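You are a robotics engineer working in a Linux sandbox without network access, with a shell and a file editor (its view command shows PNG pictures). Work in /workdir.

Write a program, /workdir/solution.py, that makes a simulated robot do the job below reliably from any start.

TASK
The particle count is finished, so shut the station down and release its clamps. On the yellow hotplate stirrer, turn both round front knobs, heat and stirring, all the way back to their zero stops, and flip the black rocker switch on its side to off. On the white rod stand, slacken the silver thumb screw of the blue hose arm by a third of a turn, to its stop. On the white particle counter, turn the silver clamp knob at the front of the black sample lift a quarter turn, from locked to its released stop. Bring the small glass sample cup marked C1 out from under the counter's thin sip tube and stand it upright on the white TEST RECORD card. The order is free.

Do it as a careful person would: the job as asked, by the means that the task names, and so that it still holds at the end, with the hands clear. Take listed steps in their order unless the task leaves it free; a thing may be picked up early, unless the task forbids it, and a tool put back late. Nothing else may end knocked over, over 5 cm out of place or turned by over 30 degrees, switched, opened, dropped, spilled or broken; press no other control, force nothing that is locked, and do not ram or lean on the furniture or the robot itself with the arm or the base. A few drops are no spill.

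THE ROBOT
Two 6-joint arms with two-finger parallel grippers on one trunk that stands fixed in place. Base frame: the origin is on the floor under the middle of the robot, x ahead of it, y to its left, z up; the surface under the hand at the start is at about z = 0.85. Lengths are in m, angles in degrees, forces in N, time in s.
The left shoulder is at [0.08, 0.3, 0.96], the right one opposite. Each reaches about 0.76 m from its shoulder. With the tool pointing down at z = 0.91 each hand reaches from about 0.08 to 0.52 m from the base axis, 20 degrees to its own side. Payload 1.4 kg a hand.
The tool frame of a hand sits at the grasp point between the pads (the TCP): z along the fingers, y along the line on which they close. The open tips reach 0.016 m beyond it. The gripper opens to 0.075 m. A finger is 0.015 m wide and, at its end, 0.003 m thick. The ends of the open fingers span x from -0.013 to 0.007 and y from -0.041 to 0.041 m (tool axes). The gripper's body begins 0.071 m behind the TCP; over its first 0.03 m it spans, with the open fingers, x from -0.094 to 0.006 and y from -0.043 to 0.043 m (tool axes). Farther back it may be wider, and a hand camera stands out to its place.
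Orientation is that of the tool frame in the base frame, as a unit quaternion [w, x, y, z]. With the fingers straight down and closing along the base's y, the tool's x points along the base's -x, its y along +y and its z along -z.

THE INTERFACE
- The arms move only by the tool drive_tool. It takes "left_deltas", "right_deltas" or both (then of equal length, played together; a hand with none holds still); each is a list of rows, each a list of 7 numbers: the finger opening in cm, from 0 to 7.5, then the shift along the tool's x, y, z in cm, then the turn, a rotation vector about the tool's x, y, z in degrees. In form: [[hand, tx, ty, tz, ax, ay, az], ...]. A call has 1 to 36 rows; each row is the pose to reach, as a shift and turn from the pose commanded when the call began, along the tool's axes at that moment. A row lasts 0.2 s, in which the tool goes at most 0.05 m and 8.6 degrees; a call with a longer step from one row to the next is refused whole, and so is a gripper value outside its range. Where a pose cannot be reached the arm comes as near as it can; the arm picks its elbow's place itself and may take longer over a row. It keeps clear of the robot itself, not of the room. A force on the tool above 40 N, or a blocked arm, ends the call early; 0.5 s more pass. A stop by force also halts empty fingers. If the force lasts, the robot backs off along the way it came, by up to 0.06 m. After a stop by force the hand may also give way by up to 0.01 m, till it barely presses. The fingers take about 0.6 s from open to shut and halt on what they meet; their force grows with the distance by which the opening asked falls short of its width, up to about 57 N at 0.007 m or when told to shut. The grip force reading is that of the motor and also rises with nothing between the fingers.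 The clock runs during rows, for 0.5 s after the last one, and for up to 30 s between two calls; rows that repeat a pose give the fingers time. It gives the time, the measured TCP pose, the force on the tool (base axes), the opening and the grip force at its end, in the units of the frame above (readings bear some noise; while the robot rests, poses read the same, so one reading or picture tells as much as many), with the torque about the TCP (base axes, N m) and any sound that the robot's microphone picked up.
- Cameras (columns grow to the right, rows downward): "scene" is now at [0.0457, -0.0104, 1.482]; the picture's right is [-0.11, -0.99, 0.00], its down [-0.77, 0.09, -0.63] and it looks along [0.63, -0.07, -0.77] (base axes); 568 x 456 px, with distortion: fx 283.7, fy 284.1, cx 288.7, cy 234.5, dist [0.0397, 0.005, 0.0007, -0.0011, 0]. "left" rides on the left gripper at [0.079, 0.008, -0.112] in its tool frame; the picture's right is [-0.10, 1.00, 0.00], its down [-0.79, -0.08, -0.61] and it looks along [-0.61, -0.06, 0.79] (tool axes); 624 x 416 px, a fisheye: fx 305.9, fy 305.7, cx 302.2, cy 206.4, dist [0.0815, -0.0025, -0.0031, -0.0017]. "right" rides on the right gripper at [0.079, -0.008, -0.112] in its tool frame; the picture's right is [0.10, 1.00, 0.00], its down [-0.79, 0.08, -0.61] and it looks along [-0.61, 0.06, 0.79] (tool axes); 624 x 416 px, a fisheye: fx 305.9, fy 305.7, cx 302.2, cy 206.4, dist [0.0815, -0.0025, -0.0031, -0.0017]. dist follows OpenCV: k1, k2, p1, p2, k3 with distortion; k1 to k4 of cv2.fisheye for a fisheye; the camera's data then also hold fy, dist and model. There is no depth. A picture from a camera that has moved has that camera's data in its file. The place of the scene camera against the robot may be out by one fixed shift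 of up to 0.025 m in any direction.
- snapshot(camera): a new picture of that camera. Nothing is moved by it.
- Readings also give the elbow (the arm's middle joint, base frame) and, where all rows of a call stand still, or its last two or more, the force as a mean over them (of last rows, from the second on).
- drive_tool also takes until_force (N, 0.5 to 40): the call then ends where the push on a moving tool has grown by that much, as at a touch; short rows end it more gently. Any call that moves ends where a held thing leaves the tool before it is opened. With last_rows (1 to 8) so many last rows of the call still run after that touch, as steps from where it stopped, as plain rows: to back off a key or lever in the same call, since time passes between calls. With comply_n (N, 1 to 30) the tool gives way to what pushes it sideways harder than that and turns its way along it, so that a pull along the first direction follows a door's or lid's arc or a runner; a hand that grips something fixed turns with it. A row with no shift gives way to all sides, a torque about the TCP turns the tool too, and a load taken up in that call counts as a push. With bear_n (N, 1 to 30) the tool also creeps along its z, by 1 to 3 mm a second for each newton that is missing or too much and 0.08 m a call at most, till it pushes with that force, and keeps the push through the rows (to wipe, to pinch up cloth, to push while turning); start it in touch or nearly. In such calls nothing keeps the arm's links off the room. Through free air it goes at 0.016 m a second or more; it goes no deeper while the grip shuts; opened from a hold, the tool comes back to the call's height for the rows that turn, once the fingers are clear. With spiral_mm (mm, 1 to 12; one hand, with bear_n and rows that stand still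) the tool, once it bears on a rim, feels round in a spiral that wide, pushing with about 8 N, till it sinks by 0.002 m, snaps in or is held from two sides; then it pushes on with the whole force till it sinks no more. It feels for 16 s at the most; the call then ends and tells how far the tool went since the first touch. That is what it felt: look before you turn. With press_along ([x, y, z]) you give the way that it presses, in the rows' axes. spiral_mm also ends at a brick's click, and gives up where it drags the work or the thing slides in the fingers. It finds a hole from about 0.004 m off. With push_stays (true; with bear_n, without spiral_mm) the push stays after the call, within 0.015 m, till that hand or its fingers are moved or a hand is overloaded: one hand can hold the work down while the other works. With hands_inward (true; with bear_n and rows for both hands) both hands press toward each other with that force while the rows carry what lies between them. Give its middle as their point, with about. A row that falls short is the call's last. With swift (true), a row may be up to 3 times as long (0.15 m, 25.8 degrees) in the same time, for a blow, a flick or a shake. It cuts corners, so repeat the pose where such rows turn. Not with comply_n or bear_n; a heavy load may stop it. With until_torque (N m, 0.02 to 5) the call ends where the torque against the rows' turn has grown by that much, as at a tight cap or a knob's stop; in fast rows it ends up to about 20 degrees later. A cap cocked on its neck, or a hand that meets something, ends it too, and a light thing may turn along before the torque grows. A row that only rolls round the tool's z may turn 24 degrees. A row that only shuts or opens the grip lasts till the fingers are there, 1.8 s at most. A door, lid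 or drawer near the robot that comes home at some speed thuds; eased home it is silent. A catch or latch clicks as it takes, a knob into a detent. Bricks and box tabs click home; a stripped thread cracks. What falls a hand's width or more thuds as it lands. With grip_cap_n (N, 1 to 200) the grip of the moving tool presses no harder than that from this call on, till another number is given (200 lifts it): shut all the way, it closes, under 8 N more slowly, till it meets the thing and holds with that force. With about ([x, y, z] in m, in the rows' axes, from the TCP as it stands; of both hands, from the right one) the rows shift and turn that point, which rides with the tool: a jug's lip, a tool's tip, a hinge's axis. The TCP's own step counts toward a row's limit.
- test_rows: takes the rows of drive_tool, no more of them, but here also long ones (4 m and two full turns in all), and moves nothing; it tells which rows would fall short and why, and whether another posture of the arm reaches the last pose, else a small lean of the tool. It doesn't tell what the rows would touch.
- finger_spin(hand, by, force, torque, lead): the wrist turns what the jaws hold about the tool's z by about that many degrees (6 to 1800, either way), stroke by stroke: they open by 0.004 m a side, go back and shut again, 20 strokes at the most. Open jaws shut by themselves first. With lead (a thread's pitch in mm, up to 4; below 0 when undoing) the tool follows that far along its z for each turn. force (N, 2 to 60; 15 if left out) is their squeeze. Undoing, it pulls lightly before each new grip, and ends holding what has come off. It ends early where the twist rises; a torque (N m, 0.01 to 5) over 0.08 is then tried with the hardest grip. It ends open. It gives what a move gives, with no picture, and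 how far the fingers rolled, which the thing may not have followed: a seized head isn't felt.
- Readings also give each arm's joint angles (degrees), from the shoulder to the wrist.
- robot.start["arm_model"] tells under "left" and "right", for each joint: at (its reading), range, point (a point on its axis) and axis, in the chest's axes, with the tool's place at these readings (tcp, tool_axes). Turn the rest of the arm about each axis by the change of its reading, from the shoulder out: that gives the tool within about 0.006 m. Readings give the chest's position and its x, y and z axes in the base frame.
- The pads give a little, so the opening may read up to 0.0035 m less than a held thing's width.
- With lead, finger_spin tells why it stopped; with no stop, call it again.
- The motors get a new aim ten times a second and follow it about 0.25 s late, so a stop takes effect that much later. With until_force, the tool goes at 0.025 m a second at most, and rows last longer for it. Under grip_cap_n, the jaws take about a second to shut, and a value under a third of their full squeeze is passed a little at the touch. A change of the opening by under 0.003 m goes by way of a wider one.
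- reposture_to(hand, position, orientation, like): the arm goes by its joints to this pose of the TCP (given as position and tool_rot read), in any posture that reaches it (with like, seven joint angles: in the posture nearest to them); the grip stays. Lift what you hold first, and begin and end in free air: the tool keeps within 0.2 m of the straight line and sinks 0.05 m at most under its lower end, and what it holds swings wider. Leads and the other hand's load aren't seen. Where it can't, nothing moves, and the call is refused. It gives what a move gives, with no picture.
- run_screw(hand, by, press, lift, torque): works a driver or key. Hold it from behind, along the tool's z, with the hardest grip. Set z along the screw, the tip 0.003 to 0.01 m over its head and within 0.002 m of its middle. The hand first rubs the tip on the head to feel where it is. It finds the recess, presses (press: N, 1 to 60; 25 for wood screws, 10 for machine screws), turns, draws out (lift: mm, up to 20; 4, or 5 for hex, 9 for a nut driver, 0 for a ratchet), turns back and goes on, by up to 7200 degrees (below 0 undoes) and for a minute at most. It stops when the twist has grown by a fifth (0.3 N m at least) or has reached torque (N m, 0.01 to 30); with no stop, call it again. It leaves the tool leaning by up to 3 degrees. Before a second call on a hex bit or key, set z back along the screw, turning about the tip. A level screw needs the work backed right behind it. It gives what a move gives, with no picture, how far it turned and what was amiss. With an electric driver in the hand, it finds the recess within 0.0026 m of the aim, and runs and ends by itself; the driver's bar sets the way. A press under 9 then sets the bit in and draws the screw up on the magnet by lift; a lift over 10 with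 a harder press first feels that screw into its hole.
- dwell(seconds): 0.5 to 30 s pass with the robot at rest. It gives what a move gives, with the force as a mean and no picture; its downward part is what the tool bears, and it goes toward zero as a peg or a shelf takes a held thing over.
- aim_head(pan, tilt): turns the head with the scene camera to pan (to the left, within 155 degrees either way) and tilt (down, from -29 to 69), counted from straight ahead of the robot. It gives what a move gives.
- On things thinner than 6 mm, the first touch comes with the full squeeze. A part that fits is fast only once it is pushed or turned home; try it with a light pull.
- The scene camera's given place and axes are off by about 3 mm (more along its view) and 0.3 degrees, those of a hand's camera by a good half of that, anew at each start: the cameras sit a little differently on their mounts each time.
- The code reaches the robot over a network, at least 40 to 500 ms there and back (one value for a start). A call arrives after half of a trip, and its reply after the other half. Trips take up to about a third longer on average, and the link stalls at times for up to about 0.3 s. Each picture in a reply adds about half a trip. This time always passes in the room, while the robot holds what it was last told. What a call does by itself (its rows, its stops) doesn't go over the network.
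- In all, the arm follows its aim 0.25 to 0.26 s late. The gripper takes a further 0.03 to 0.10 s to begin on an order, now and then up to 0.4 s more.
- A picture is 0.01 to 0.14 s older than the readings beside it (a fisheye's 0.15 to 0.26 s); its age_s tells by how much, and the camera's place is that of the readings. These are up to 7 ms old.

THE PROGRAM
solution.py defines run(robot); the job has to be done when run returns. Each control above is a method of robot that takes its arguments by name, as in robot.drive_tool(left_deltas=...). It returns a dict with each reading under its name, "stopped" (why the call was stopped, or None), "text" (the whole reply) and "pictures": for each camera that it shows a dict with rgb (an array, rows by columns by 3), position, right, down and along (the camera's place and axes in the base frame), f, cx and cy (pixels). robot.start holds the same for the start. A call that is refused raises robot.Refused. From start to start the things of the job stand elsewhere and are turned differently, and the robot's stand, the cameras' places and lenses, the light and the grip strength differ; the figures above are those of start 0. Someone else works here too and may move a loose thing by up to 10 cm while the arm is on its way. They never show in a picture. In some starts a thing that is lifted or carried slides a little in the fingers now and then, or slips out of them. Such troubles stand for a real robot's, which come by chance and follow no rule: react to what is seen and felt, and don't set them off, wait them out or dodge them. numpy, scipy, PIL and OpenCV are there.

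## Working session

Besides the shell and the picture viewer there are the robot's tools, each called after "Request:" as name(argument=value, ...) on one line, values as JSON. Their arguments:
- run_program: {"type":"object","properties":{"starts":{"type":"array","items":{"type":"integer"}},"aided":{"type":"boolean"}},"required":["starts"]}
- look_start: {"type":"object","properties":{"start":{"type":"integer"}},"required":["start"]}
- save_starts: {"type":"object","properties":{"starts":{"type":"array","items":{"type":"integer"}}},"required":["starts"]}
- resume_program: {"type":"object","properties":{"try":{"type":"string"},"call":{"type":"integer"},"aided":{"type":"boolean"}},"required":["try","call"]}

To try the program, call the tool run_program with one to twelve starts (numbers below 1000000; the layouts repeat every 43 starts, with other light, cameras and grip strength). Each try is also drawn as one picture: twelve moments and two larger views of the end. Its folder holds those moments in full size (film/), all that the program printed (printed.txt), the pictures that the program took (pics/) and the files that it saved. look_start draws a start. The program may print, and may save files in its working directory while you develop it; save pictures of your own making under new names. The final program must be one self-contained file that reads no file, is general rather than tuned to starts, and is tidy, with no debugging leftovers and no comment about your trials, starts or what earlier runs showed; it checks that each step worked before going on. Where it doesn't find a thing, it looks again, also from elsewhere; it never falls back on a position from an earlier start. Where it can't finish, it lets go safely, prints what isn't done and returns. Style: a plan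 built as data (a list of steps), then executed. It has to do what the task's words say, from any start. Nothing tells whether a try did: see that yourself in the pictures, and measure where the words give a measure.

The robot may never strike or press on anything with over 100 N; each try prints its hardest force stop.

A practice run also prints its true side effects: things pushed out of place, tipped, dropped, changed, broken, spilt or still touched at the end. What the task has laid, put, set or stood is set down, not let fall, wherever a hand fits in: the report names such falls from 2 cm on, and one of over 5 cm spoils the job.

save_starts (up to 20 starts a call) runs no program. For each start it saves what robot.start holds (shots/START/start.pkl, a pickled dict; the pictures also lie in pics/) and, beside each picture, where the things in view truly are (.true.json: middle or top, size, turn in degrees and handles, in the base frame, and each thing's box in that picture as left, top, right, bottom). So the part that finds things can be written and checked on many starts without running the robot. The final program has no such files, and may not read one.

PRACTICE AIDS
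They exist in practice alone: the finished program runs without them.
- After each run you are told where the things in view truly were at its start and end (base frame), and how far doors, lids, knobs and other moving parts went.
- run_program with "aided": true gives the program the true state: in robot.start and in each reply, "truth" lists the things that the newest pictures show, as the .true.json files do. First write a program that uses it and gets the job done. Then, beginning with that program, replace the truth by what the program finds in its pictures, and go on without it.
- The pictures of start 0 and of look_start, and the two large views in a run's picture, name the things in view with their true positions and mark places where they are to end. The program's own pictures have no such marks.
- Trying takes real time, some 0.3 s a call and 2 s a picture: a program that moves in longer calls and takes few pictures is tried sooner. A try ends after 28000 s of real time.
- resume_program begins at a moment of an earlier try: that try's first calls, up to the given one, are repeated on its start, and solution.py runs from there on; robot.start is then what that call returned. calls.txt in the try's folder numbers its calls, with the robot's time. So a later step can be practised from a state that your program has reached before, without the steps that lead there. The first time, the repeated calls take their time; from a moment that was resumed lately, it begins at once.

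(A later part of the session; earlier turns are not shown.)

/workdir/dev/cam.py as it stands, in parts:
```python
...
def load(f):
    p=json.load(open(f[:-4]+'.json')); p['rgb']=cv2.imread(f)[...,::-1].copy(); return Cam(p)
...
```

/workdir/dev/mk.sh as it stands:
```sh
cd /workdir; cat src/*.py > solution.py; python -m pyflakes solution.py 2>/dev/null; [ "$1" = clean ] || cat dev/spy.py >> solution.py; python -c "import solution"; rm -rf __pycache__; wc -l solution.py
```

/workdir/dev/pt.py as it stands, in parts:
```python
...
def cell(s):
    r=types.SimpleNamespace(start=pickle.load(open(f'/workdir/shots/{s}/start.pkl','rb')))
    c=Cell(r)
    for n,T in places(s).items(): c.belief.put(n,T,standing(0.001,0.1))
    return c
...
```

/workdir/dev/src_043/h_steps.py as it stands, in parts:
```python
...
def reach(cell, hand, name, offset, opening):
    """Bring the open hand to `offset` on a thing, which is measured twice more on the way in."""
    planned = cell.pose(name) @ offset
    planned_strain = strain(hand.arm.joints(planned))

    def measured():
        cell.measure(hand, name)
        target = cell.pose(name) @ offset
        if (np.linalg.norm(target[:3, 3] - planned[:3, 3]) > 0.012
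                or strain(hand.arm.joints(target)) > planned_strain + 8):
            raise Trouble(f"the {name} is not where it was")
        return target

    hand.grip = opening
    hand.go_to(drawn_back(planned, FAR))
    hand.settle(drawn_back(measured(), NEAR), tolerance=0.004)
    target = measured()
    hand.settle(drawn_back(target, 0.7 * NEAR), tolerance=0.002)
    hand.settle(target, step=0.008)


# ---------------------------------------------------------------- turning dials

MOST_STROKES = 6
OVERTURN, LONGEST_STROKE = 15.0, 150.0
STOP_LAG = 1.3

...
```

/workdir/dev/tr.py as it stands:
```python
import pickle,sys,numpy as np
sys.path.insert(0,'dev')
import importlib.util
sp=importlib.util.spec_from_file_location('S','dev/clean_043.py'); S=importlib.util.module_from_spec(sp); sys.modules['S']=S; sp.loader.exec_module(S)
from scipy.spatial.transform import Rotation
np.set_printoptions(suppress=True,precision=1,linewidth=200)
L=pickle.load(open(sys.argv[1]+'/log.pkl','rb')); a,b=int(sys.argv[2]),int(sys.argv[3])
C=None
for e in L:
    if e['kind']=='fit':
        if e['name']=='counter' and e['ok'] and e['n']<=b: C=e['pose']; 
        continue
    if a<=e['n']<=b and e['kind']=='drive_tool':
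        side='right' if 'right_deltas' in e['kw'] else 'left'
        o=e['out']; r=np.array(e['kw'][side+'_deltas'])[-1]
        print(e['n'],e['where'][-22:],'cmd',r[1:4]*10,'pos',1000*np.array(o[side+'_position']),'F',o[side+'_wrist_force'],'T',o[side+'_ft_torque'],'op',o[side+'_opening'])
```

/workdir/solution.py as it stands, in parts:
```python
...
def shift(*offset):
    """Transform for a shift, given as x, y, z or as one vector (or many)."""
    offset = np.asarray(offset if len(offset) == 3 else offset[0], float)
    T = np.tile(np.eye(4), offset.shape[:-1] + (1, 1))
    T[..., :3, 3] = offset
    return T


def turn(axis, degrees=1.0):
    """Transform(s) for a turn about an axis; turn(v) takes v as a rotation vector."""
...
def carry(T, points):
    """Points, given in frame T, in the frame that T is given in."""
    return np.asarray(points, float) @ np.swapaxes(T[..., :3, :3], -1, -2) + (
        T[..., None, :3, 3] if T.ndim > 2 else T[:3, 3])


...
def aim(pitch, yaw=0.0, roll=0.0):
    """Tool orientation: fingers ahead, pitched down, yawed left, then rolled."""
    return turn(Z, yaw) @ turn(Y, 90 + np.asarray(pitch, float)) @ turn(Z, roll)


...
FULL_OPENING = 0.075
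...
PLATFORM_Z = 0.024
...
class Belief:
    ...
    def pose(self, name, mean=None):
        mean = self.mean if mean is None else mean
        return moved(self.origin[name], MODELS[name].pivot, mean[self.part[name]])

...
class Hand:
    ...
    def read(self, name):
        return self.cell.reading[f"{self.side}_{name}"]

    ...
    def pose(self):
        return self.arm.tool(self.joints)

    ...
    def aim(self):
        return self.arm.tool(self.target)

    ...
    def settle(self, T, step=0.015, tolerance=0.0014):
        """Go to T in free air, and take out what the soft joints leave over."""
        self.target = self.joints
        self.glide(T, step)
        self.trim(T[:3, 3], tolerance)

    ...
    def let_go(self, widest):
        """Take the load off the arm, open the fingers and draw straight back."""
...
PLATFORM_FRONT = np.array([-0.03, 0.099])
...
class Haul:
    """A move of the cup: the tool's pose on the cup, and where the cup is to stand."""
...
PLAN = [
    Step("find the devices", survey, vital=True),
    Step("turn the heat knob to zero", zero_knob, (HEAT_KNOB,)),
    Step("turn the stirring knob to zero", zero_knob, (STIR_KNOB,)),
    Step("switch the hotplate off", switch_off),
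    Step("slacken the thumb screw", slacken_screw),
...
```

Request:
run_program(starts=[6044,6049,6039,6054,6024,6036,6034,6031], aided=true)

```text
start 6044: the program ran to its end; ended at 168 s after 87 calls; force stops 0; side effects: none; picture: runs/048_start6044/film.png
truly, at the start (base frame, m): heat knob middle [0.548, 0.341, 0.901], turned to 120.0 degrees (shut 0.0, open 270.0); stirring knob middle [0.551, 0.257, 0.901], turned to 135.0 degrees (shut 0.0, open 270.0); stirrer power switch middle [0.675, 0.411, 0.902], turned to 13.0 degrees (shut -13.0, open 13.0); arm thumb screw middle [0.655, 0.142, 1.152], turned to 0.0 degrees (shut 0.0, open 120.0); lift clamp knob middle [0.543, -0.244, 0.902], turned to 0.0 degrees (shut 0.0, open 90.0); sample cup middle [0.587, -0.182, 0.892], turned 13.0 degrees; test record card middle [0.479, 0.128, 0.851], turned 8.0 degrees; system key middle [0.518, -0.432, 0.873], slid to -0.0 (shut 0.0, open 0.003); letter z key middle [0.537, -0.429, 0.874], slid to -0.0 (shut 0.0, open 0.003); alt key middle [0.521, -0.45, 0.873], slid to -0.0 (shut 0.0, open 0.003); letter x key middle [0.539, -0.448, 0.874], slid to -0.0 (shut 0.0, open 0.003); sample lift middle [0.584, -0.202, 0.884], slid to -0.0 (shut 0.0, open 0.035); letter c key middle [0.542, -0.467, 0.874], slid to -0.0 (shut 0.0, open 0.003); letter d key middle [0.559, -0.455, 0.876], slid to -0.0 (shut 0.0, open 0.003); letter v key middle [0.544, -0.486, 0.874], slid to -0.0 (shut 0.0, open 0.003); letter f key middle [0.562, -0.474, 0.876], slid to -0.0 (shut 0.0, open 0.003)
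truly, at the end (base frame, m): heat knob middle [0.548, 0.341, 0.901], turned to 120.0 degrees (shut 0.0, open 270.0); stirring knob middle [0.551, 0.257, 0.901], turned to 135.0 degrees (shut 0.0, open 270.0); arm thumb screw middle [0.655, 0.142, 1.152], turned to 0.0 degrees (shut 0.0, open 120.0); lift clamp knob middle [0.543, -0.244, 0.902], turned to -0.0 degrees (shut 0.0, open 90.0); sample cup middle [0.477, 0.13, 0.87], turned 12.0 degrees; test record card middle [0.48, 0.129, 0.851], turned 8.0 degrees; tube stand middle [0.755, 0.102, 1.21], turned -90.0 degrees; boss sleeve middle [0.682, 0.122, 1.155], slid to -0.0 (shut -0.25, open 0.3); blue hose arm middle [0.686, 0.175, 1.165], turned to 0.0 degrees (shut 0.0, open 110.0); control key middle [0.513, -0.392, 0.873], slid to -0.0 (shut 0.0, open 0.003); function key middle [0.516, -0.413, 0.873], slid to -0.0 (shut 0.0, open 0.003); hotplate stirrer middle [0.699, 0.306, 0.9], turned -87.0 degrees; system key middle [0.518, -0.432, 0.873], slid to -0.0 (shut 0.0, open 0.003); alt key middle [0.521, -0.45, 0.873], slid to -0.0 (shut 0.0, open 0.003); big beaker middle [0.726, 0.316, 1.03], turned -38.0 degrees; shift key middle [0.533, -0.399, 0.874], slid to -0.0 (shut 0.0, open 0.003)
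truly, parts that move: heat knob turns from 0 (shut) to 270 (open) degrees: 120 at the start, 120 to 120 on the way, 120 at the end; stirring knob turns from 0 (shut) to 270 (open) degrees: 135 at the start, 135 to 135 on the way, 135 at the end; stirrer power switch turns from -13 (shut) to 13 (open) degrees: 13 at the start, 13 to 13 on the way, 13 at the end; arm thumb screw turns from 0 (shut) to 120 (open) degrees: 0 at the start, 0 to 0 on the way, 0 at the end; lift clamp knob turns from 0 (shut) to 90 (open) degrees: 0 at the start, 0 to 0 on the way, -0 at the end; system key slides from 0 (shut) to 3 (open) mm: -0 at the start, -0 to -0 on the way, -0 at the end; letter z key slides from 0 (shut) to 3 (open) mm: -0 at the start, -0 to -0 on the way, -0 at the end; alt key slides from 0 (shut) to 3 (open) mm: -0 at the start, -0 to -0 on the way, -0 at the end

start 6049: the program ran to its end; ended at 183 s after 85 calls; force stops 0; side effects: none; picture: runs/048_start6049/film.png
truly, at the start (base frame, m): heat knob middle [0.548, 0.441, 0.901], turned to 120.0 degrees (shut 0.0, open 270.0); stirring knob middle [0.551, 0.357, 0.901], turned to 135.0 degrees (shut 0.0, open 270.0); arm thumb screw middle [0.655, 0.242, 1.152], turned to 0.0 degrees (shut 0.0, open 120.0); lift clamp knob middle [0.543, -0.144, 0.902], turned to 0.0 degrees (shut 0.0, open 90.0); sample cup middle [0.593, -0.083, 0.892], turned 90.0 degrees; test record card middle [0.395, 0.16, 0.851], turned 89.0 degrees; control key middle [0.513, -0.292, 0.873], slid to -0.0 (shut 0.0, open 0.003); function key middle [0.516, -0.313, 0.873], slid to -0.0 (shut 0.0, open 0.003); system key middle [0.518, -0.332, 0.873], slid to -0.0 (shut 0.0, open 0.003); shift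 key middle [0.533, -0.299, 0.874], slid to -0.0 (shut 0.0, open 0.003); tab key middle [0.57, -0.287, 0.878], slid to -0.0 (shut 0.0, open 0.003); space key middle [0.529, -0.414, 0.873], slid to -0.0 (shut 0.0, open 0.003); letter q key middle [0.573, -0.31, 0.878], slid to -0.0 (shut 0.0, open 0.003); grave key middle [0.588, -0.28, 0.88], slid to -0.0 (shut 0.0, open 0.003); one key middle [0.59, -0.298, 0.88], slid to -0.0 (shut 0.0, open 0.003); two key middle [0.593, -0.317, 0.88], slid to -0.0 (shut 0.0, open 0.003)
truly, at the end (base frame, m): heat knob middle [0.548, 0.441, 0.901], turned to 120.0 degrees (shut 0.0, open 270.0); stirring knob middle [0.551, 0.357, 0.901], turned to 135.0 degrees (shut 0.0, open 270.0); arm thumb screw middle [0.655, 0.242, 1.152], turned to 0.0 degrees (shut 0.0, open 120.0); lift clamp knob middle [0.543, -0.144, 0.902], turned to -0.0 degrees (shut 0.0, open 90.0); sample cup middle [0.395, 0.162, 0.87], turned 91.0 degrees; test record card middle [0.398, 0.159, 0.851], turned 89.0 degrees; alt key middle [0.521, -0.35, 0.873], slid to -0.0 (shut 0.0, open 0.003); system key middle [0.518, -0.332, 0.873], slid to -0.0 (shut 0.0, open 0.003); function key middle [0.516, -0.313, 0.873], slid to -0.0 (shut 0.0, open 0.003); control key middle [0.513, -0.292, 0.873], slid to -0.0 (shut 0.0, open 0.003); space key middle [0.529, -0.414, 0.873], slid to -0.0 (shut 0.0, open 0.003); letter x key middle [0.539, -0.348, 0.874], slid to -0.0 (shut 0.0, open 0.003); letter z key middle [0.537, -0.329, 0.874], slid to -0.0 (shut 0.0, open 0.003); letter c key middle [0.542, -0.367, 0.874], slid to -0.0 (shut 0.0, open 0.003); letter v key middle [0.544, -0.386, 0.874], slid to -0.0 (shut 0.0, open 0.003); shift key middle [0.533,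 -0.299, 0.874], slid to -0.0 (shut 0.0, open 0.003)
truly, parts that move: heat knob turns from 0 (shut) to 270 (open) degrees: 120 at the start, 120 to 120 on the way, 120 at the end; stirring knob turns from 0 (shut) to 270 (open) degrees: 135 at the start, 135 to 135 on the way, 135 at the end; arm thumb screw turns from 0 (shut) to 120 (open) degrees: 0 at the start, 0 to 0 on the way, 0 at the end; lift clamp knob turns from 0 (shut) to 90 (open) degrees: 0 at the start, 0 to 0 on the way, -0 at the end; control key slides from 0 (shut) to 3 (open) mm: -0 at the start, -0 to -0 on the way, -0 at the end; function key slides from 0 (shut) to 3 (open) mm: -0 at the start, -0 to -0 on the way, -0 at the end; system key slides from 0 (shut) to 3 (open) mm: -0 at the start, -0 to -0 on the way, -0 at the end; shift key slides from 0 (shut) to 3 (open) mm: -0 at the start, -0 to -0 on the way, -0 at the end

start 6039: the program ran to its end; ended at 130 s after 83 calls; force stops 0; side effects: none; picture: runs/048_start6039/film.png
truly, at the start (base frame, m): heat knob middle [0.598, 0.291, 0.901], turned to 120.0 degrees (shut 0.0, open 270.0); stirring knob middle [0.601, 0.207, 0.901], turned to 135.0 degrees (shut 0.0, open 270.0); arm thumb screw middle [0.705, 0.092, 1.152], turned to 0.0 degrees (shut 0.0, open 120.0); lift clamp knob middle [0.593, -0.294, 0.902], turned to 0.0 degrees (shut 0.0, open 90.0); sample cup middle [0.624, -0.227, 0.892], turned -7.0 degrees; test record card middle [0.539, -0.142, 0.851], turned -108.0 degrees; function key middle [0.566, -0.463, 0.873], slid to -0.0 (shut 0.0, open 0.003); sample lift middle [0.634, -0.252, 0.884], slid to -0.0 (shut 0.0, open 0.035); system key middle [0.568, -0.482, 0.873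], slid to -0.0 (shut 0.0, open 0.003); letter z key middle [0.587, -0.479, 0.874], slid to -0.0 (shut 0.0, open 0.003); alt key middle [0.571, -0.5, 0.873], slid to -0.0 (shut 0.0, open 0.003); letter x key middle [0.589, -0.498, 0.874], slid to -0.0 (shut 0.0, open 0.003); letter s key middle [0.607, -0.486, 0.876], slid to -0.0 (shut 0.0, open 0.003); letter w key middle [0.625, -0.479, 0.878], slid to -0.0 (shut 0.0, open 0.003); letter c key middle [0.592, -0.517, 0.874], slid to -0.0 (shut 0.0, open 0.003); letter d key middle [0.609, -0.505, 0.876], slid to -0.0 (shut 0.0, open 0.003)
truly, at the end (base frame, m): heat knob middle [0.598, 0.291, 0.901], turned to 120.0 degrees (shut 0.0, open 270.0); stirring knob middle [0.601, 0.207, 0.901], turned to 135.0 degrees (shut 0.0, open 270.0); arm thumb screw middle [0.705, 0.092, 1.152], turned to 0.0 degrees (shut 0.0, open 120.0); lift clamp knob middle [0.593, -0.294, 0.902], turned to -0.0 degrees (shut 0.0, open 90.0); sample cup middle [0.534, -0.14, 0.87], turned -7.0 degrees; test record card middle [0.54, -0.142, 0.851], turned -108.0 degrees; sample lift middle [0.634, -0.252, 0.884], slid to -0.0 (shut 0.0, open 0.035); control key middle [0.563, -0.442, 0.873], slid to -0.0 (shut 0.0, open 0.003); caps lock key middle [0.601, -0.441, 0.876], slid to -0.0 (shut 0.0, open 0.003); tab key middle [0.62, -0.437, 0.878], slid to -0.0 (shut 0.0, open 0.003); shift key middle [0.583, -0.449, 0.874], slid to -0.0 (shut 0.0, open 0.003); grave key middle [0.638, -0.43, 0.88], slid to -0.0 (shut 0.0, open 0.003); escape key middle [0.655, -0.427, 0.882], slid to -0.0 (shut 0.0, open 0.003); function key middle [0.566, -0.463, 0.873], slid to -0.0 (shut 0.0, open 0.003); one key middle [0.64, -0.448, 0.88], slid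 to -0.0 (shut 0.0, open 0.003); letter q key middle [0.623, -0.46, 0.878], slid to -0.0 (shut 0.0, open 0.003)
truly, parts that move: heat knob turns from 0 (shut) to 270 (open) degrees: 120 at the start, 120 to 120 on the way, 120 at the end; stirring knob turns from 0 (shut) to 270 (open) degrees: 135 at the start, 135 to 135 on the way, 135 at the end; arm thumb screw turns from 0 (shut) to 120 (open) degrees: 0 at the start, 0 to 0 on the way, 0 at the end; lift clamp knob turns from 0 (shut) to 90 (open) degrees: 0 at the start, 0 to 0 on the way, -0 at the end; function key slides from 0 (shut) to 3 (open) mm: -0 at the start, -0 to -0 on the way, -0 at the end; sample lift slides from 0 (shut) to 35 (open) mm: -0 at the start, -0 to -0 on the way, -0 at the end; system key slides from 0 (shut) to 3 (open) mm: -0 at the start, -0 to -0 on the way, -0 at the end; letter z key slides from 0 (shut) to 3 (open) mm: -0 at the start, -0 to -0 on the way, -0 at the end

start 6054: the program ran to its end; ended at 128 s after 84 calls; force stops 0; side effects: none; picture: runs/048_start6054/film.png
truly, at the start (base frame, m): heat knob middle [0.648, 0.041, 0.901], turned to 120.0 degrees (shut 0.0, open 270.0); stirring knob middle [0.651, -0.043, 0.901], turned to 135.0 degrees (shut 0.0, open 270.0); stirrer power switch middle [0.775, 0.111, 0.902], turned to 13.0 degrees (shut -13.0, open 13.0); arm thumb screw middle [0.755, -0.158, 1.152], turned to 0.0 degrees (shut 0.0, open 120.0); lift clamp knob middle [0.643, -0.544, 0.902], turned to 0.0 degrees (shut 0.0, open 90.0); sample cup middle [0.677, -0.475, 0.892], turned 110.0 degrees; test record card middle [0.558, -0.2, 0.851], turned -175.0 degrees; sample lift middle [0.684, -0.502, 0.884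], slid to -0.0 (shut 0.0, open 0.035); control key middle [0.613, -0.692, 0.873], slid to -0.0 (shut 0.0, open 0.003)
truly, at the end (base frame, m): heat knob middle [0.648, 0.041, 0.901], turned to 120.0 degrees (shut 0.0, open 270.0); stirring knob middle [0.651, -0.043, 0.901], turned to 135.0 degrees (shut 0.0, open 270.0); stirrer power switch middle [0.775, 0.111, 0.902], turned to 13.0 degrees (shut -13.0, open 13.0); arm thumb screw middle [0.755, -0.158, 1.152], turned to 0.0 degrees (shut 0.0, open 120.0); lift clamp knob middle [0.643, -0.544, 0.902], turned to -0.0 degrees (shut 0.0, open 90.0); sample cup middle [0.556, -0.2, 0.87], turned 111.0 degrees; test record card middle [0.56, -0.2, 0.851], turned -175.0 degrees; tube stand middle [0.855, -0.198, 1.21], turned -90.0 degrees; blue hose arm middle [0.786, -0.125, 1.165], turned to 0.0 degrees (shut 0.0, open 110.0); sample lift middle [0.684, -0.502, 0.884], slid to -0.0 (shut 0.0, open 0.035); hotplate stirrer middle [0.799, 0.006, 0.9], turned -87.0 degrees; big beaker middle [0.826, 0.016, 1.03], turned -38.0 degrees
truly, parts that move: heat knob turns from 0 (shut) to 270 (open) degrees: 120 at the start, 120 to 120 on the way, 120 at the end; stirring knob turns from 0 (shut) to 270 (open) degrees: 135 at the start, 135 to 135 on the way, 135 at the end; stirrer power switch turns from -13 (shut) to 13 (open) degrees: 13 at the start, 13 to 13 on the way, 13 at the end; arm thumb screw turns from 0 (shut) to 120 (open) degrees: 0 at the start, 0 to 0 on the way, 0 at the end; lift clamp knob turns from 0 (shut) to 90 (open) degrees: 0 at the start, 0 to 0 on the way, -0 at the end; sample lift slides from 0 (shut) to 35 (open) mm: -0 at the start, -0 to -0 on the way, -0 at the end; control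 key slides from 0 (shut) to 3 (open) mm: -0 at the start, -0 to -0 on the way, -0 at the end; caps lock key slides from 0 (shut) to 3 (open) mm: -0 at the start, -0 to -0 on the way, -0 at the end

start 6024: the program ran to its end; ended at 145 s after 83 calls; force stops 0; side effects: none; picture: runs/048_start6024/film.png
truly, at the start (base frame, m): heat knob middle [0.498, 0.291, 0.901], turned to 120.0 degrees (shut 0.0, open 270.0); stirring knob middle [0.501, 0.207, 0.901], turned to 135.0 degrees (shut 0.0, open 270.0); stirrer power switch middle [0.625, 0.361, 0.902], turned to 13.0 degrees (shut -13.0, open 13.0); arm thumb screw middle [0.605, 0.092, 1.152], turned to 0.0 degrees (shut 0.0, open 120.0); lift clamp knob middle [0.493, -0.294, 0.902], turned to 0.0 degrees (shut 0.0, open 90.0); sample cup middle [0.53, -0.217, 0.892], turned 38.0 degrees; test record card middle [0.41, 0.053, 0.851], turned 73.0 degrees; sample lift middle [0.534, -0.252, 0.884], slid to -0.0 (shut 0.0, open 0.035); system key middle [0.468, -0.482, 0.873], slid to -0.0 (shut 0.0, open 0.003); letter z key middle [0.487, -0.479, 0.874], slid to -0.0 (shut 0.0, open 0.003); alt key middle [0.471, -0.5, 0.873], slid to -0.0 (shut 0.0, open 0.003); letter a key middle [0.504, -0.467, 0.876], slid to -0.0 (shut 0.0, open 0.003); letter q key middle [0.523, -0.46, 0.878], slid to -0.0 (shut 0.0, open 0.003); letter x key middle [0.489, -0.498, 0.874], slid to -0.0 (shut 0.0, open 0.003); letter s key middle [0.507, -0.486, 0.876], slid to -0.0 (shut 0.0, open 0.003); letter w key middle [0.525, -0.479, 0.878], slid to -0.0 (shut 0.0, open 0.003)
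truly, at the end (base frame, m): heat knob middle [0.498, 0.291, 0.901], turned to 120.0 degrees (shut 0.0, open 270.0); stirring knob middle [0.501, 0.207, 0.901], turned to 135.0 degrees (shut 0.0, open 270.0); arm thumb screw middle [0.605, 0.092, 1.152], turned to 0.0 degrees (shut 0.0, open 120.0); lift clamp knob middle [0.493, -0.294, 0.902], turned to -0.0 degrees (shut 0.0, open 90.0); sample cup middle [0.412, 0.056, 0.87], turned 37.0 degrees; test record card middle [0.411, 0.054, 0.851], turned 73.0 degrees; control key middle [0.463, -0.442, 0.873], slid to -0.0 (shut 0.0, open 0.003); function key middle [0.466, -0.463, 0.873], slid to -0.0 (shut 0.0, open 0.003); system key middle [0.468, -0.482, 0.873], slid to -0.0 (shut 0.0, open 0.003); shift key middle [0.483, -0.449, 0.874], slid to -0.0 (shut 0.0, open 0.003); alt key middle [0.471, -0.5, 0.873], slid to -0.0 (shut 0.0, open 0.003); letter z key middle [0.487, -0.479, 0.874], slid to -0.0 (shut 0.0, open 0.003); caps lock key middle [0.501, -0.441, 0.876], slid to -0.0 (shut 0.0, open 0.003); tube stand middle [0.705, 0.052, 1.21], turned -90.0 degrees; boss sleeve middle [0.632, 0.072, 1.155], slid to -0.0 (shut -0.25, open 0.3); letter x key middle [0.489, -0.498, 0.874], slid to -0.0 (shut 0.0, open 0.003)
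truly, parts that move: heat knob turns from 0 (shut) to 270 (open) degrees: 120 at the start, 120 to 120 on the way, 120 at the end; stirring knob turns from 0 (shut) to 270 (open) degrees: 135 at the start, 135 to 135 on the way, 135 at the end; stirrer power switch turns from -13 (shut) to 13 (open) degrees: 13 at the start, 13 to 13 on the way, 13 at the end; arm thumb screw turns from 0 (shut) to 120 (open) degrees: 0 at the start, 0 to 0 on the way, 0 at the end; lift clamp knob turns from 0 (shut) to 90 (open) degrees: 0 at the start, 0 to 0 on the way, -0 at the end; sample lift slides from 0 (shut) to 35 (open) mm: -0 at the start, -0 to -0 on the way, -0 at the end; system key slides from 0 (shut) to 3 (open) mm: -0 at the start, -0 to -0 on the way, -0 at the end; letter z key slides from 0 (shut) to 3 (open) mm: -0 at the start, -0 to -0 on the way, -0 at the end

start 6036: the program ran to its end; ended at 128 s after 79 calls; force stops 0; side effects: none; picture: runs/048_start6036/film.png
truly, at the start (base frame, m): heat knob middle [0.598, 0.191, 0.901], turned to 120.0 degrees (shut 0.0, open 270.0); stirring knob middle [0.601, 0.107, 0.901], turned to 135.0 degrees (shut 0.0, open 270.0); arm thumb screw middle [0.705, -0.008, 1.152], turned to 0.0 degrees (shut 0.0, open 120.0); sample cup middle [0.617, -0.336, 0.892], turned 86.0 degrees; test record card middle [0.468, -0.006, 0.851], turned 94.0 degrees; sample lift middle [0.634, -0.352, 0.884], slid to -0.0 (shut 0.0, open 0.035); control key middle [0.563, -0.542, 0.873], slid to -0.0 (shut 0.0, open 0.003); shift key middle [0.583, -0.549, 0.874], slid to -0.0 (shut 0.0, open 0.003); function key middle [0.566, -0.563, 0.873], slid to -0.0 (shut 0.0, open 0.003); caps lock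 key middle [0.601, -0.541, 0.876], slid to -0.0 (shut 0.0, open 0.003); tab key middle [0.62, -0.537, 0.878], slid to -0.0 (shut 0.0, open 0.003); system key middle [0.568, -0.582, 0.873], slid to -0.0 (shut 0.0, open 0.003); grave key middle [0.638, -0.53, 0.88], slid to -0.0 (shut 0.0, open 0.003); letter z key middle [0.587, -0.579, 0.874], slid to -0.0 (shut 0.0, open 0.003); letter a key middle [0.604, -0.567, 0.876], slid to -0.0 (shut 0.0, open 0.003); escape key middle [0.655, -0.527, 0.882], slid to -0.0 (shut 0.0, open 0.003)
truly, at the end (base frame, m): heat knob middle [0.598, 0.191, 0.901], turned to 120.0 degrees (shut 0.0, open 270.0); stirring knob middle [0.601, 0.107, 0.901], turned to 135.0 degrees (shut 0.0, open 270.0); arm thumb screw middle [0.705, -0.008, 1.152], turned to 0.0 degrees (shut 0.0, open 120.0); lift clamp knob middle [0.593, -0.394, 0.902], turned to 0.0 degrees (shut 0.0, open 90.0); sample cup middle [0.466, -0.004, 0.87], turned 83.0 degrees; test record card middle [0.469, -0.005, 0.851], turned 94.0 degrees; tube stand middle [0.805, -0.048, 1.21], turned -90.0 degrees; blue hose arm middle [0.736, 0.025, 1.165], turned to 0.0 degrees (shut 0.0, open 110.0); hotplate stirrer middle [0.749, 0.156, 0.9], turned -87.0 degrees; big beaker middle [0.776, 0.166, 1.03], turned -38.0 degrees; sample lift middle [0.634, -0.352, 0.884], slid to -0.0 (shut 0.0, open 0.035)
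truly, parts that move: heat knob turns from 0 (shut) to 270 (open) degrees: 120 at the start, 120 to 120 on the way, 120 at the end; stirring knob turns from 0 (shut) to 270 (open) degrees: 135 at the start, 135 to 135 on the way, 135 at the end; arm thumb screw turns from 0 (shut) to 120 (open) degrees: 0 at the start, 0 to 0 on the way, 0 at the end; sample lift slides from 0 (shut) to 35 (open) mm: -0 at the start, -0 to -0 on the way, -0 at the end; control key slides from 0 (shut) to 3 (open) mm: -0 at the start, -0 to -0 on the way, -0 at the end; shift key slides from 0 (shut) to 3 (open) mm: -0 at the start, -0 to -0 on the way, -0 at the end; function key slides from 0 (shut) to 3 (open) mm: -0 at the start, -0 to -0 on the way, -0 at the end; caps lock key slides from 0 (shut) to 3 (open) mm: -0 at the start, -0 to -0 on the way, -0 at the end

start 6034: the program ran to its end; ended at 97 s after 61 calls; force stops 0; side effects: none; picture: runs/048_start6034/film.png
truly, at the start (base frame, m): heat knob middle [0.648, 0.141, 0.901], turned to 120.0 degrees (shut 0.0, open 270.0); stirring knob middle [0.651, 0.057, 0.901], turned to 135.0 degrees (shut 0.0, open 270.0); arm thumb screw middle [0.755, -0.058, 1.152], turned to 0.0 degrees (shut 0.0, open 120.0); lift clamp knob middle [0.643, -0.444, 0.902], turned to 0.0 degrees (shut 0.0, open 90.0); sample cup middle [0.661, -0.385, 0.892], turned -123.0 degrees; test record card middle [0.541, -0.132, 0.851], turned -110.0 degrees; sample lift middle [0.684, -0.402, 0.884], slid to -0.0 (shut 0.0, open 0.035); control key middle [0.613, -0.592, 0.873], slid to -0.0 (shut 0.0, open 0.003); shift key middle [0.633, -0.599, 0.874], slid to -0.0 (shut 0.0, open 0.003); function key middle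 [0.616, -0.613, 0.873], slid to -0.0 (shut 0.0, open 0.003); caps lock key middle [0.651, -0.591, 0.876], slid to -0.0 (shut 0.0, open 0.003); tab key middle [0.67, -0.587, 0.878], slid to -0.0 (shut 0.0, open 0.003); system key middle [0.618, -0.632, 0.873], slid to -0.0 (shut 0.0, open 0.003); grave key middle [0.688, -0.58, 0.88], slid to -0.0 (shut 0.0, open 0.003); letter z key middle [0.637, -0.629, 0.874], slid to -0.0 (shut 0.0, open 0.003); letter a key middle [0.654, -0.617, 0.876], slid to -0.0 (shut 0.0, open 0.003)
truly, at the end (base frame, m): heat knob middle [0.648, 0.141, 0.901], turned to 120.0 degrees (shut 0.0, open 270.0); stirring knob middle [0.651, 0.057, 0.901], turned to 135.0 degrees (shut 0.0, open 270.0); arm thumb screw middle [0.755, -0.058, 1.152], turned to 0.0 degrees (shut 0.0, open 120.0); lift clamp knob middle [0.643, -0.444, 0.902], turned to 0.0 degrees (shut 0.0, open 90.0); sample cup middle [0.541, -0.134, 0.87], turned -121.0 degrees; test record card middle [0.544, -0.131, 0.851], turned -110.0 degrees; sample lift middle [0.684, -0.402, 0.884], slid to -0.0 (shut 0.0, open 0.035); tube stand middle [0.855, -0.098, 1.21], turned -90.0 degrees; blue hose arm middle [0.786, -0.025, 1.165], turned to 0.0 degrees (shut 0.0, open 110.0); hotplate stirrer middle [0.799, 0.106, 0.9], turned -87.0 degrees; big beaker middle [0.826, 0.116, 1.03], turned -38.0 degrees
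truly, parts that move: heat knob turns from 0 (shut) to 270 (open) degrees: 120 at the start, 120 to 120 on the way, 120 at the end; stirring knob turns from 0 (shut) to 270 (open) degrees: 135 at the start, 135 to 135 on the way, 135 at the end; arm thumb screw turns from 0 (shut) to 120 (open) degrees: 0 at the start, 0 to 0 on the way, 0 at the end; lift clamp knob turns from 0 (shut) to 90 (open) degrees: 0 at the start, 0 to 0 on the way, 0 at the end; sample lift slides from 0 (shut) to 35 (open) mm: -0 at the start, -0 to -0 on the way, -0 at the end; control key slides from 0 (shut) to 3 (open) mm: -0 at the start, -0 to -0 on the way, -0 at the end; shift key slides from 0 (shut) to 3 (open) mm: -0 at the start, -0 to -0 on the way, -0 at the end; function key slides from 0 (shut) to 3 (open) mm: -0 at the start, -0 to -0 on the way, -0 at the end

start 6031: the program ran to its end; ended at 125 s after 77 calls; force stops 0; side effects: none; picture: runs/048_start6031/film.png
truly, at the start (base frame, m): heat knob middle [0.498, 0.191, 0.901], turned to 120.0 degrees (shut 0.0, open 270.0); stirring knob middle [0.501, 0.107, 0.901], turned to 135.0 degrees (shut 0.0, open 270.0); arm thumb screw middle [0.605, -0.008, 1.152], turned to 0.0 degrees (shut 0.0, open 120.0); lift clamp knob middle [0.493, -0.394, 0.902], turned to 0.0 degrees (shut 0.0, open 90.0); sample cup middle [0.548, -0.271, 0.892], turned -5.0 degrees; test record card middle [0.377, -0.108, 0.851], turned 100.0 degrees; sample lift middle [0.534, -0.352, 0.884], slid to -0.0 (shut 0.0, open 0.035); control key middle [0.463, -0.542, 0.873], slid to -0.0 (shut 0.0, open 0.003); shift key middle [0.483, -0.549, 0.874], slid to -0.0 (shut 0.0, open 0.003); function key middle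 [0.466, -0.563, 0.873], slid to -0.0 (shut 0.0, open 0.003); hotplate stirrer middle [0.649, 0.156, 0.9], turned -87.0 degrees; caps lock key middle [0.501, -0.541, 0.876], slid to -0.0 (shut 0.0, open 0.003); tab key middle [0.52, -0.537, 0.878], slid to -0.0 (shut 0.0, open 0.003); system key middle [0.468, -0.582, 0.873], slid to -0.0 (shut 0.0, open 0.003); grave key middle [0.538, -0.53, 0.88], slid to -0.0 (shut 0.0, open 0.003); letter z key middle [0.487, -0.579, 0.874], slid to -0.0 (shut 0.0, open 0.003)
truly, at the end (base frame, m): heat knob middle [0.498, 0.191, 0.901], turned to 120.0 degrees (shut 0.0, open 270.0); stirring knob middle [0.501, 0.107, 0.901], turned to 135.0 degrees (shut 0.0, open 270.0); arm thumb screw middle [0.605, -0.008, 1.152], turned to 0.0 degrees (shut 0.0, open 120.0); lift clamp knob middle [0.493, -0.394, 0.902], turned to 0.0 degrees (shut 0.0, open 90.0); sample cup middle [0.38, -0.104, 0.87], turned -4.0 degrees; test record card middle [0.38, -0.106, 0.851], turned 100.0 degrees; sample lift middle [0.534, -0.352, 0.884], slid to -0.0 (shut 0.0, open 0.035); tube stand middle [0.705, -0.048, 1.21], turned -90.0 degrees; blue hose arm middle [0.636, 0.025, 1.165], turned to 0.0 degrees (shut 0.0, open 110.0); hotplate stirrer middle [0.649, 0.156, 0.9], turned -87.0 degrees; big beaker middle [0.676, 0.166, 1.03], turned -38.0 degrees
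truly, parts that move: heat knob turns from 0 (shut) to 270 (open) degrees: 120 at the start, 120 to 120 on the way, 120 at the end; stirring knob turns from 0 (shut) to 270 (open) degrees: 135 at the start, 135 to 135 on the way, 135 at the end; arm thumb screw turns from 0 (shut) to 120 (open) degrees: 0 at the start, 0 to 0 on the way, 0 at the end; lift clamp knob turns from 0 (shut) to 90 (open) degrees: 0 at the start, 0 to 0 on the way, 0 at the end; sample lift slides from 0 (shut) to 35 (open) mm: -0 at the start, -0 to -0 on the way, -0 at the end; control key slides from 0 (shut) to 3 (open) mm: -0 at the start, -0 to -0 on the way, -0 at the end; shift key slides from 0 (shut) to 3 (open) mm: -0 at the start, -0 to -0 on the way, -0 at the end; function key slides from 0 (shut) to 3 (open) mm: -0 at the start, -0 to -0 on the way, -0 at the end
```

```bash
cd /workdir && cat > dev/touch.py <<'E'
import pickle,sys,numpy as np
for run in sys.argv[1:]:
    L=[e for e in pickle.load(open(run+'/log.pkl','rb')) if e['kind']=='drive_tool']
    R=[]
    for e in L:
        side='right' if 'right_deltas' in e['kw'] else 'left'; o=e['out']
        R.append((round(float(np.linalg.norm(o[side+'_ft_torque'])),2),round(float(np.linalg.norm(o[side+'_wrist_force']))),e['n'],side[0],e['where'][-22:]))
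    print(run[5:],'T',sorted(R)[::-1][:2],'F',sorted(R,key=lambda r:-r[1])[:1])
E
python dev/touch.py runs/048_*; python dev/sm.py runs/048_* | grep -v "^=="
```

```text
048_start6024 T [(0.17, 4, 64, 'r', 'r_until_it_rests>glide'), (0.17, 3, 26, 'r', 'r_until_it_rests>glide')] F [(0.06, 6, 10, 'r', 'd>inspect>go_to>travel')]
048_start6031 T [(0.17, 3, 66, 'r', 'r_until_it_rests>glide'), (0.13, 8, 13, 'r', 'cup>reach>go_to>travel')] F [(0.13, 8, 13, 'r', 'cup>reach>go_to>travel')]
048_start6034 T [(0.2, 5, 4, 'r', '>overviews>park>travel'), (0.15, 5, 7, 'r', 'p>inspect>go_to>travel')] F [(0.05, 8, 31, 'r', 'carry_cup>settle>glide')]
048_start6036 T [(0.21, 3, 68, 'r', 'r_until_it_rests>glide'), (0.14, 2, 59, 'r', 'r_until_it_rests>glide')] F [(0.13, 8, 13, 'r', 'cup>reach>go_to>travel')]
048_start6039 T [(0.14, 5, 7, 'r', 'p>inspect>go_to>travel'), (0.14, 3, 31, 'r', 'r_until_it_rests>glide')] F [(0.12, 11, 10, 'r', 'd>inspect>go_to>travel')]
048_start6044 T [(0.14, 3, 75, 'r', 'r_until_it_rests>glide'), (0.13, 6, 3, 'l', '>overviews>park>travel')] F [(0.1, 13, 38, 'l', 'd>inspect>go_to>travel')]
048_start6049 T [(0.19, 3, 54, 'l', '>carry_cup>settle>trim'), (0.17, 4, 74, 'l', 'r_until_it_rests>glide')] F [(0.11, 13, 35, 'l', 'p>inspect>go_to>travel')]
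048_start6054 T [(0.14, 3, 70, 'r', 'r_until_it_rests>glide'), (0.12, 6, 13, 'r', 'cup>reach>go_to>travel')] F [(0.06, 10, 17, 'r', '_cup>reach>settle>trim')]
   [12 card BAD 0.08] 12:on F [-225.1 -194.8 23.3]; 12:haul r detour; 36:on F [-211.8 -159. 23.7]; 36:haul r card; 81:on T [ 0.2 -1.8 1.9];
   worst settle lags [(2.6, 51), (2.6, 16), (2.5, 41)] trims [1, 1, 1, 1]
   [12 card BAD 0.08] 12:on F [-191.3 -144.6 23.4]; 12:haul r detour; 34:on F [-203.9 -99.8 22.9]; 34:haul r card; 75:on T [ 1.2 -2.6 1.7];
   worst settle lags [(2.9, 16), (1.9, 38), (1.5, 44)] trims []
   [12 card BAD 0.09] 12:on F [197.8 195.7 24.4]; 12:haul r card; 59:on T [ 3.5 -1.8 1.6];
   worst settle lags [(3.5, 23), (2.4, 31), (2.3, 29)] trims [2, 2]
   [12 card BAD 0.07] 12:on F [-337.7 -125.2 23.3]; 12:haul r detour; 34:on F [-295.6 -115.6 22.6]; 34:haul r card; 77:on T [2.7 3.2 1.6];
   worst settle lags [(3.2, 20), (3.0, 16), (2.3, 51)] trims [1, 1, 1]
   [12 card BAD 0.10] 12:on F [ 53.9 105.7 23.4]; 12:haul r detour; 40:on F [31.7 78.7 23.4]; 40:haul r card; 81:on T [-1.5 -6.8 0.8];
   worst settle lags [(4.8, 22), (4.4, 19), (2.4, 53)] trims [5, 2, 2, 1]
   [12 card BAD 0.09] 12:on F [ 66.4 -322.7 21.8]; 12:haul l detour; 16:haul l detour; 40:on F [ 42.2 -275.4 23.5]; 40:haul r card; 85:on T [-0.3 -1.6 0.5];
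   worst settle lags [(2.9, 52), (2.3, 27), (2.0, 54)] trims [1, 1]
   [13 card BAD 0.15] 13:on F [-240.9 -207.6 23.1]; 13:haul l detour; 16:haul l detour; 40:on F [-205.6 -165.3 23.6]; 40:haul l card; 83:on T [1.1 1.6 0.9];
   worst settle lags [(3.1, 52), (2.7, 28), (2.0, 44)] trims [2, 2, 1, 1]
   [12 card BAD 0.15] 12:on F [-97.5 283.5 23.5]; 12:haul r detour; 40:on F [-76.5 255.2 23.5]; 40:haul r card; 82:on T [3. 1. 0.9];
   worst settle lags [(4.3, 16), (3.5, 26), (3.2, 21)] trims [2, 2, 1, 1]
```

```bash
cd /workdir && sh dev/mk.sh && cat >> solution.py <<'E'
PLAN[:] = [PLAN[0], PLAN[5]]
_ph = plan_haul; _used = []
def plan_haul(cell, hands):
    if _used: return _ph(cell, hands)
    _used.append(1)
    return Haul(cell.hands[1], turn(Z, -14) @ shift(-0.005, 0, 0.024) @ aim(28), FULL_OPENING, carry(cell.pose('counter'), [*PLATFORM_FRONT, PLATFORM_Z]), False)
E
```

```text
1984 solution.py
```

Request:
run_program(starts=[5012], aided=true)

```text
start 5012: the program ran to its end; ended at 174 s after 103 calls; force stops 0; side effects: none; picture: runs/049_start5012/film.png
truly, at the start (base frame, m): heat knob middle [0.548, 0.341, 0.901], turned to 120.0 degrees (shut 0.0, open 270.0); stirring knob middle [0.551, 0.257, 0.901], turned to 135.0 degrees (shut 0.0, open 270.0); stirrer power switch middle [0.675, 0.411, 0.902], turned to 13.0 degrees (shut -13.0, open 13.0); arm thumb screw middle [0.655, 0.142, 1.152], turned to 0.0 degrees (shut 0.0, open 120.0); lift clamp knob middle [0.543, -0.244, 0.902], turned to 0.0 degrees (shut 0.0, open 90.0); sample cup middle [0.587, -0.182, 0.892], turned 13.0 degrees; test record card middle [0.479, 0.128, 0.851], turned 8.0 degrees; system key middle [0.518, -0.432, 0.873], slid to -0.0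 (shut 0.0, open 0.003); letter z key middle [0.537, -0.429, 0.874], slid to -0.0 (shut 0.0, open 0.003); alt key middle [0.521, -0.45, 0.873], slid to -0.0 (shut 0.0, open 0.003); letter x key middle [0.539, -0.448, 0.874], slid to -0.0 (shut 0.0, open 0.003); sample lift middle [0.584, -0.202, 0.884], slid to -0.0 (shut 0.0, open 0.035); letter c key middle [0.542, -0.467, 0.874], slid to -0.0 (shut 0.0, open 0.003); escape key middle [0.605, -0.377, 0.882], slid to -0.0 (shut 0.0, open 0.003); letter d key middle [0.559, -0.455, 0.876], slid to -0.0 (shut 0.0, open 0.003); letter e key middle [0.577, -0.448, 0.878], slid to -0.0 (shut 0.0, open 0.003)
truly, at the end (base frame, m): heat knob middle [0.548, 0.341, 0.901], turned to 120.0 degrees (shut 0.0, open 270.0); stirring knob middle [0.551, 0.257, 0.901], turned to 135.0 degrees (shut 0.0, open 270.0); arm thumb screw middle [0.655, 0.142, 1.152], turned to 0.0 degrees (shut 0.0, open 120.0); lift clamp knob middle [0.543, -0.244, 0.902], turned to 0.0 degrees (shut 0.0, open 90.0); sample cup middle [0.476, 0.128, 0.87], turned 12.0 degrees; test record card middle [0.48, 0.13, 0.851], turned 8.0 degrees; tube stand middle [0.755, 0.102, 1.21], turned -90.0 degrees; boss sleeve middle [0.682, 0.122, 1.155], slid to -0.0 (shut -0.25, open 0.3); blue hose arm middle [0.686, 0.175, 1.165], turned to 0.0 degrees (shut 0.0, open 110.0); control key middle [0.513, -0.392, 0.873], slid to -0.0 (shut 0.0, open 0.003); function key middle [0.516, -0.413, 0.873], slid to -0.0 (shut 0.0, open 0.003); system key middle [0.518, -0.432, 0.873], slid to -0.0 (shut 0.0, open 0.003); hotplate stirrer middle [0.699, 0.306, 0.9], turned -87.0 degrees; alt key middle [0.521, -0.45, 0.873], slid to -0.0 (shut 0.0, open 0.003);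 shift key middle [0.533, -0.399, 0.874], slid to -0.0 (shut 0.0, open 0.003); big beaker middle [0.726, 0.316, 1.03], turned -38.0 degrees
truly, parts that move: heat knob turns from 0 (shut) to 270 (open) degrees: 120 at the start, 120 to 120 on the way, 120 at the end; stirring knob turns from 0 (shut) to 270 (open) degrees: 135 at the start, 135 to 135 on the way, 135 at the end; stirrer power switch turns from -13 (shut) to 13 (open) degrees: 13 at the start, 13 to 13 on the way, 13 at the end; arm thumb screw turns from 0 (shut) to 120 (open) degrees: 0 at the start, 0 to 0 on the way, 0 at the end; lift clamp knob turns from 0 (shut) to 90 (open) degrees: 0 at the start, 0 to 0 on the way, 0 at the end; system key slides from 0 (shut) to 3 (open) mm: -0 at the start, -0 to -0 on the way, -0 at the end; letter z key slides from 0 (shut) to 3 (open) mm: -0 at the start, -0 to -0 on the way, -0 at the end; alt key slides from 0 (shut) to 3 (open) mm: -0 at the start, -0 to -0 on the way, -0 at the end
```

```bash
cd /workdir && R=$(ls -d runs/049_*) && python dev/touch.py $R; python dev/sm.py $R; python dev/tr.py $R 19 34
```

```text
049_start5012 T [(0.7, 8, 20, 'r', 'cup>reach>settle>glide'), (0.49, 4, 21, 'r', 'each>settle>trim>relax')] F [(0.06, 9, 39, 'l', 'cup>reach>settle>glide')]
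== runs/049_start5012 switch [(1, 13.0)]
   [12 card BAD 0.08] 12:on F [ 67.4 -323. 23.3]; 
   21 TROUBLE the right arm does not get to its place @ move_cup>haul_cup>reach>settle>trim
   28:on F [ 71.8 -313.8 23.3]; 28:haul l detour; 31:haul l detour; 55:on F [ 31.2 -276.1 24.4]; 55:haul r card; 101:on T [-4.5 -2.8 1.4];
   worst settle lags [(4.4, 20), (3.8, 67), (2.0, 71)] trims [2, 1, 1]
19 cup>reach>settle>glide cmd [ 2.4  0.6 10. ] pos [ 565.6 -175.1  912.5] F [-5.8, -2.1, 0.9] T [-0.01, 0.03, -0.06] op 0.0745
20 cup>reach>settle>glide cmd [-1.3 -0.1 21.3] pos [ 585.2 -175.6  907.5] F [-7.4, -0.5, 2.4] T [0.03, -0.69, 0.14] op 0.0744
21 each>settle>trim>relax cmd [-3.8  4.7 -5.4] pos [ 584.9 -174.7  908.3] F [-3.8, -0.7, -0.2] T [0.08, -0.43, 0.22] op 0.075
22 p>inspect>go_to>travel cmd [ -42.1  -26.1 -109.9] pos [ 500.3 -181.3  986.4] F [0.2, 0.1, -1.9] T [0.02, -0.06, -0.06] op 0.0753
25 nspect>use>park>travel cmd [ 100.2 -211.3 -234. ] pos [ 252.3 -390.3 1053.2] F [1.5, 1.3, 2.6] T [-0.05, -0.05, -0.05] op 0.0753
26 d>inspect>go_to>travel cmd [  23.6 -316.7  121.1] pos [453.  135.5 960.4] F [-1.4, 1.9, -0.5] T [-0.05, 0.01, -0.05] op 0.0751
29 d>inspect>go_to>travel cmd [ -26.6 -266.8   11.6] pos [ 483.4 -133.3  958. ] F [0.7, -0.7, 1.6] T [0.06, 0.06, 0.03] op 0.0751
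32 cup>reach>go_to>travel cmd [ 0.1 40.5 31.3] pos [ 527.9 -126.   941.8] F [2.6, -2.7, 1.7] T [0.03, 0.02, 0.01] op 0.0751
```

```bash
cd /workdir && python - <<'E'
p='/workdir/src/h_steps.py'; s=open(p).read()
a='''    hand.settle(target, step=0.008)


# ---------------------------------------------------------------- turning'''
b='''    try:
        hand.settle(target, step=0.008)
    except Trouble:
        hand.let_go(opening)
        raise


# ---------------------------------------------------------------- turning'''
assert s.count(a)==1; open(p,'w').write(s.replace(a,b))
E
sh dev/mk.sh clean && python dev/lint.py; cp solution.py dev/clean_050.py; cp -r src dev/src_050; diff dev/clean_043.py solution.py | grep -c '^[<>]'; awk 'length>120' solution.py | wc -l
```

```text
1915 solution.py
unused def run
['    print(f"Not done: {step.title} ({reason})")', '            print("Not begun: " + "; ".join(later.title for later in PLAN[index + 1:]))']
73
0
```

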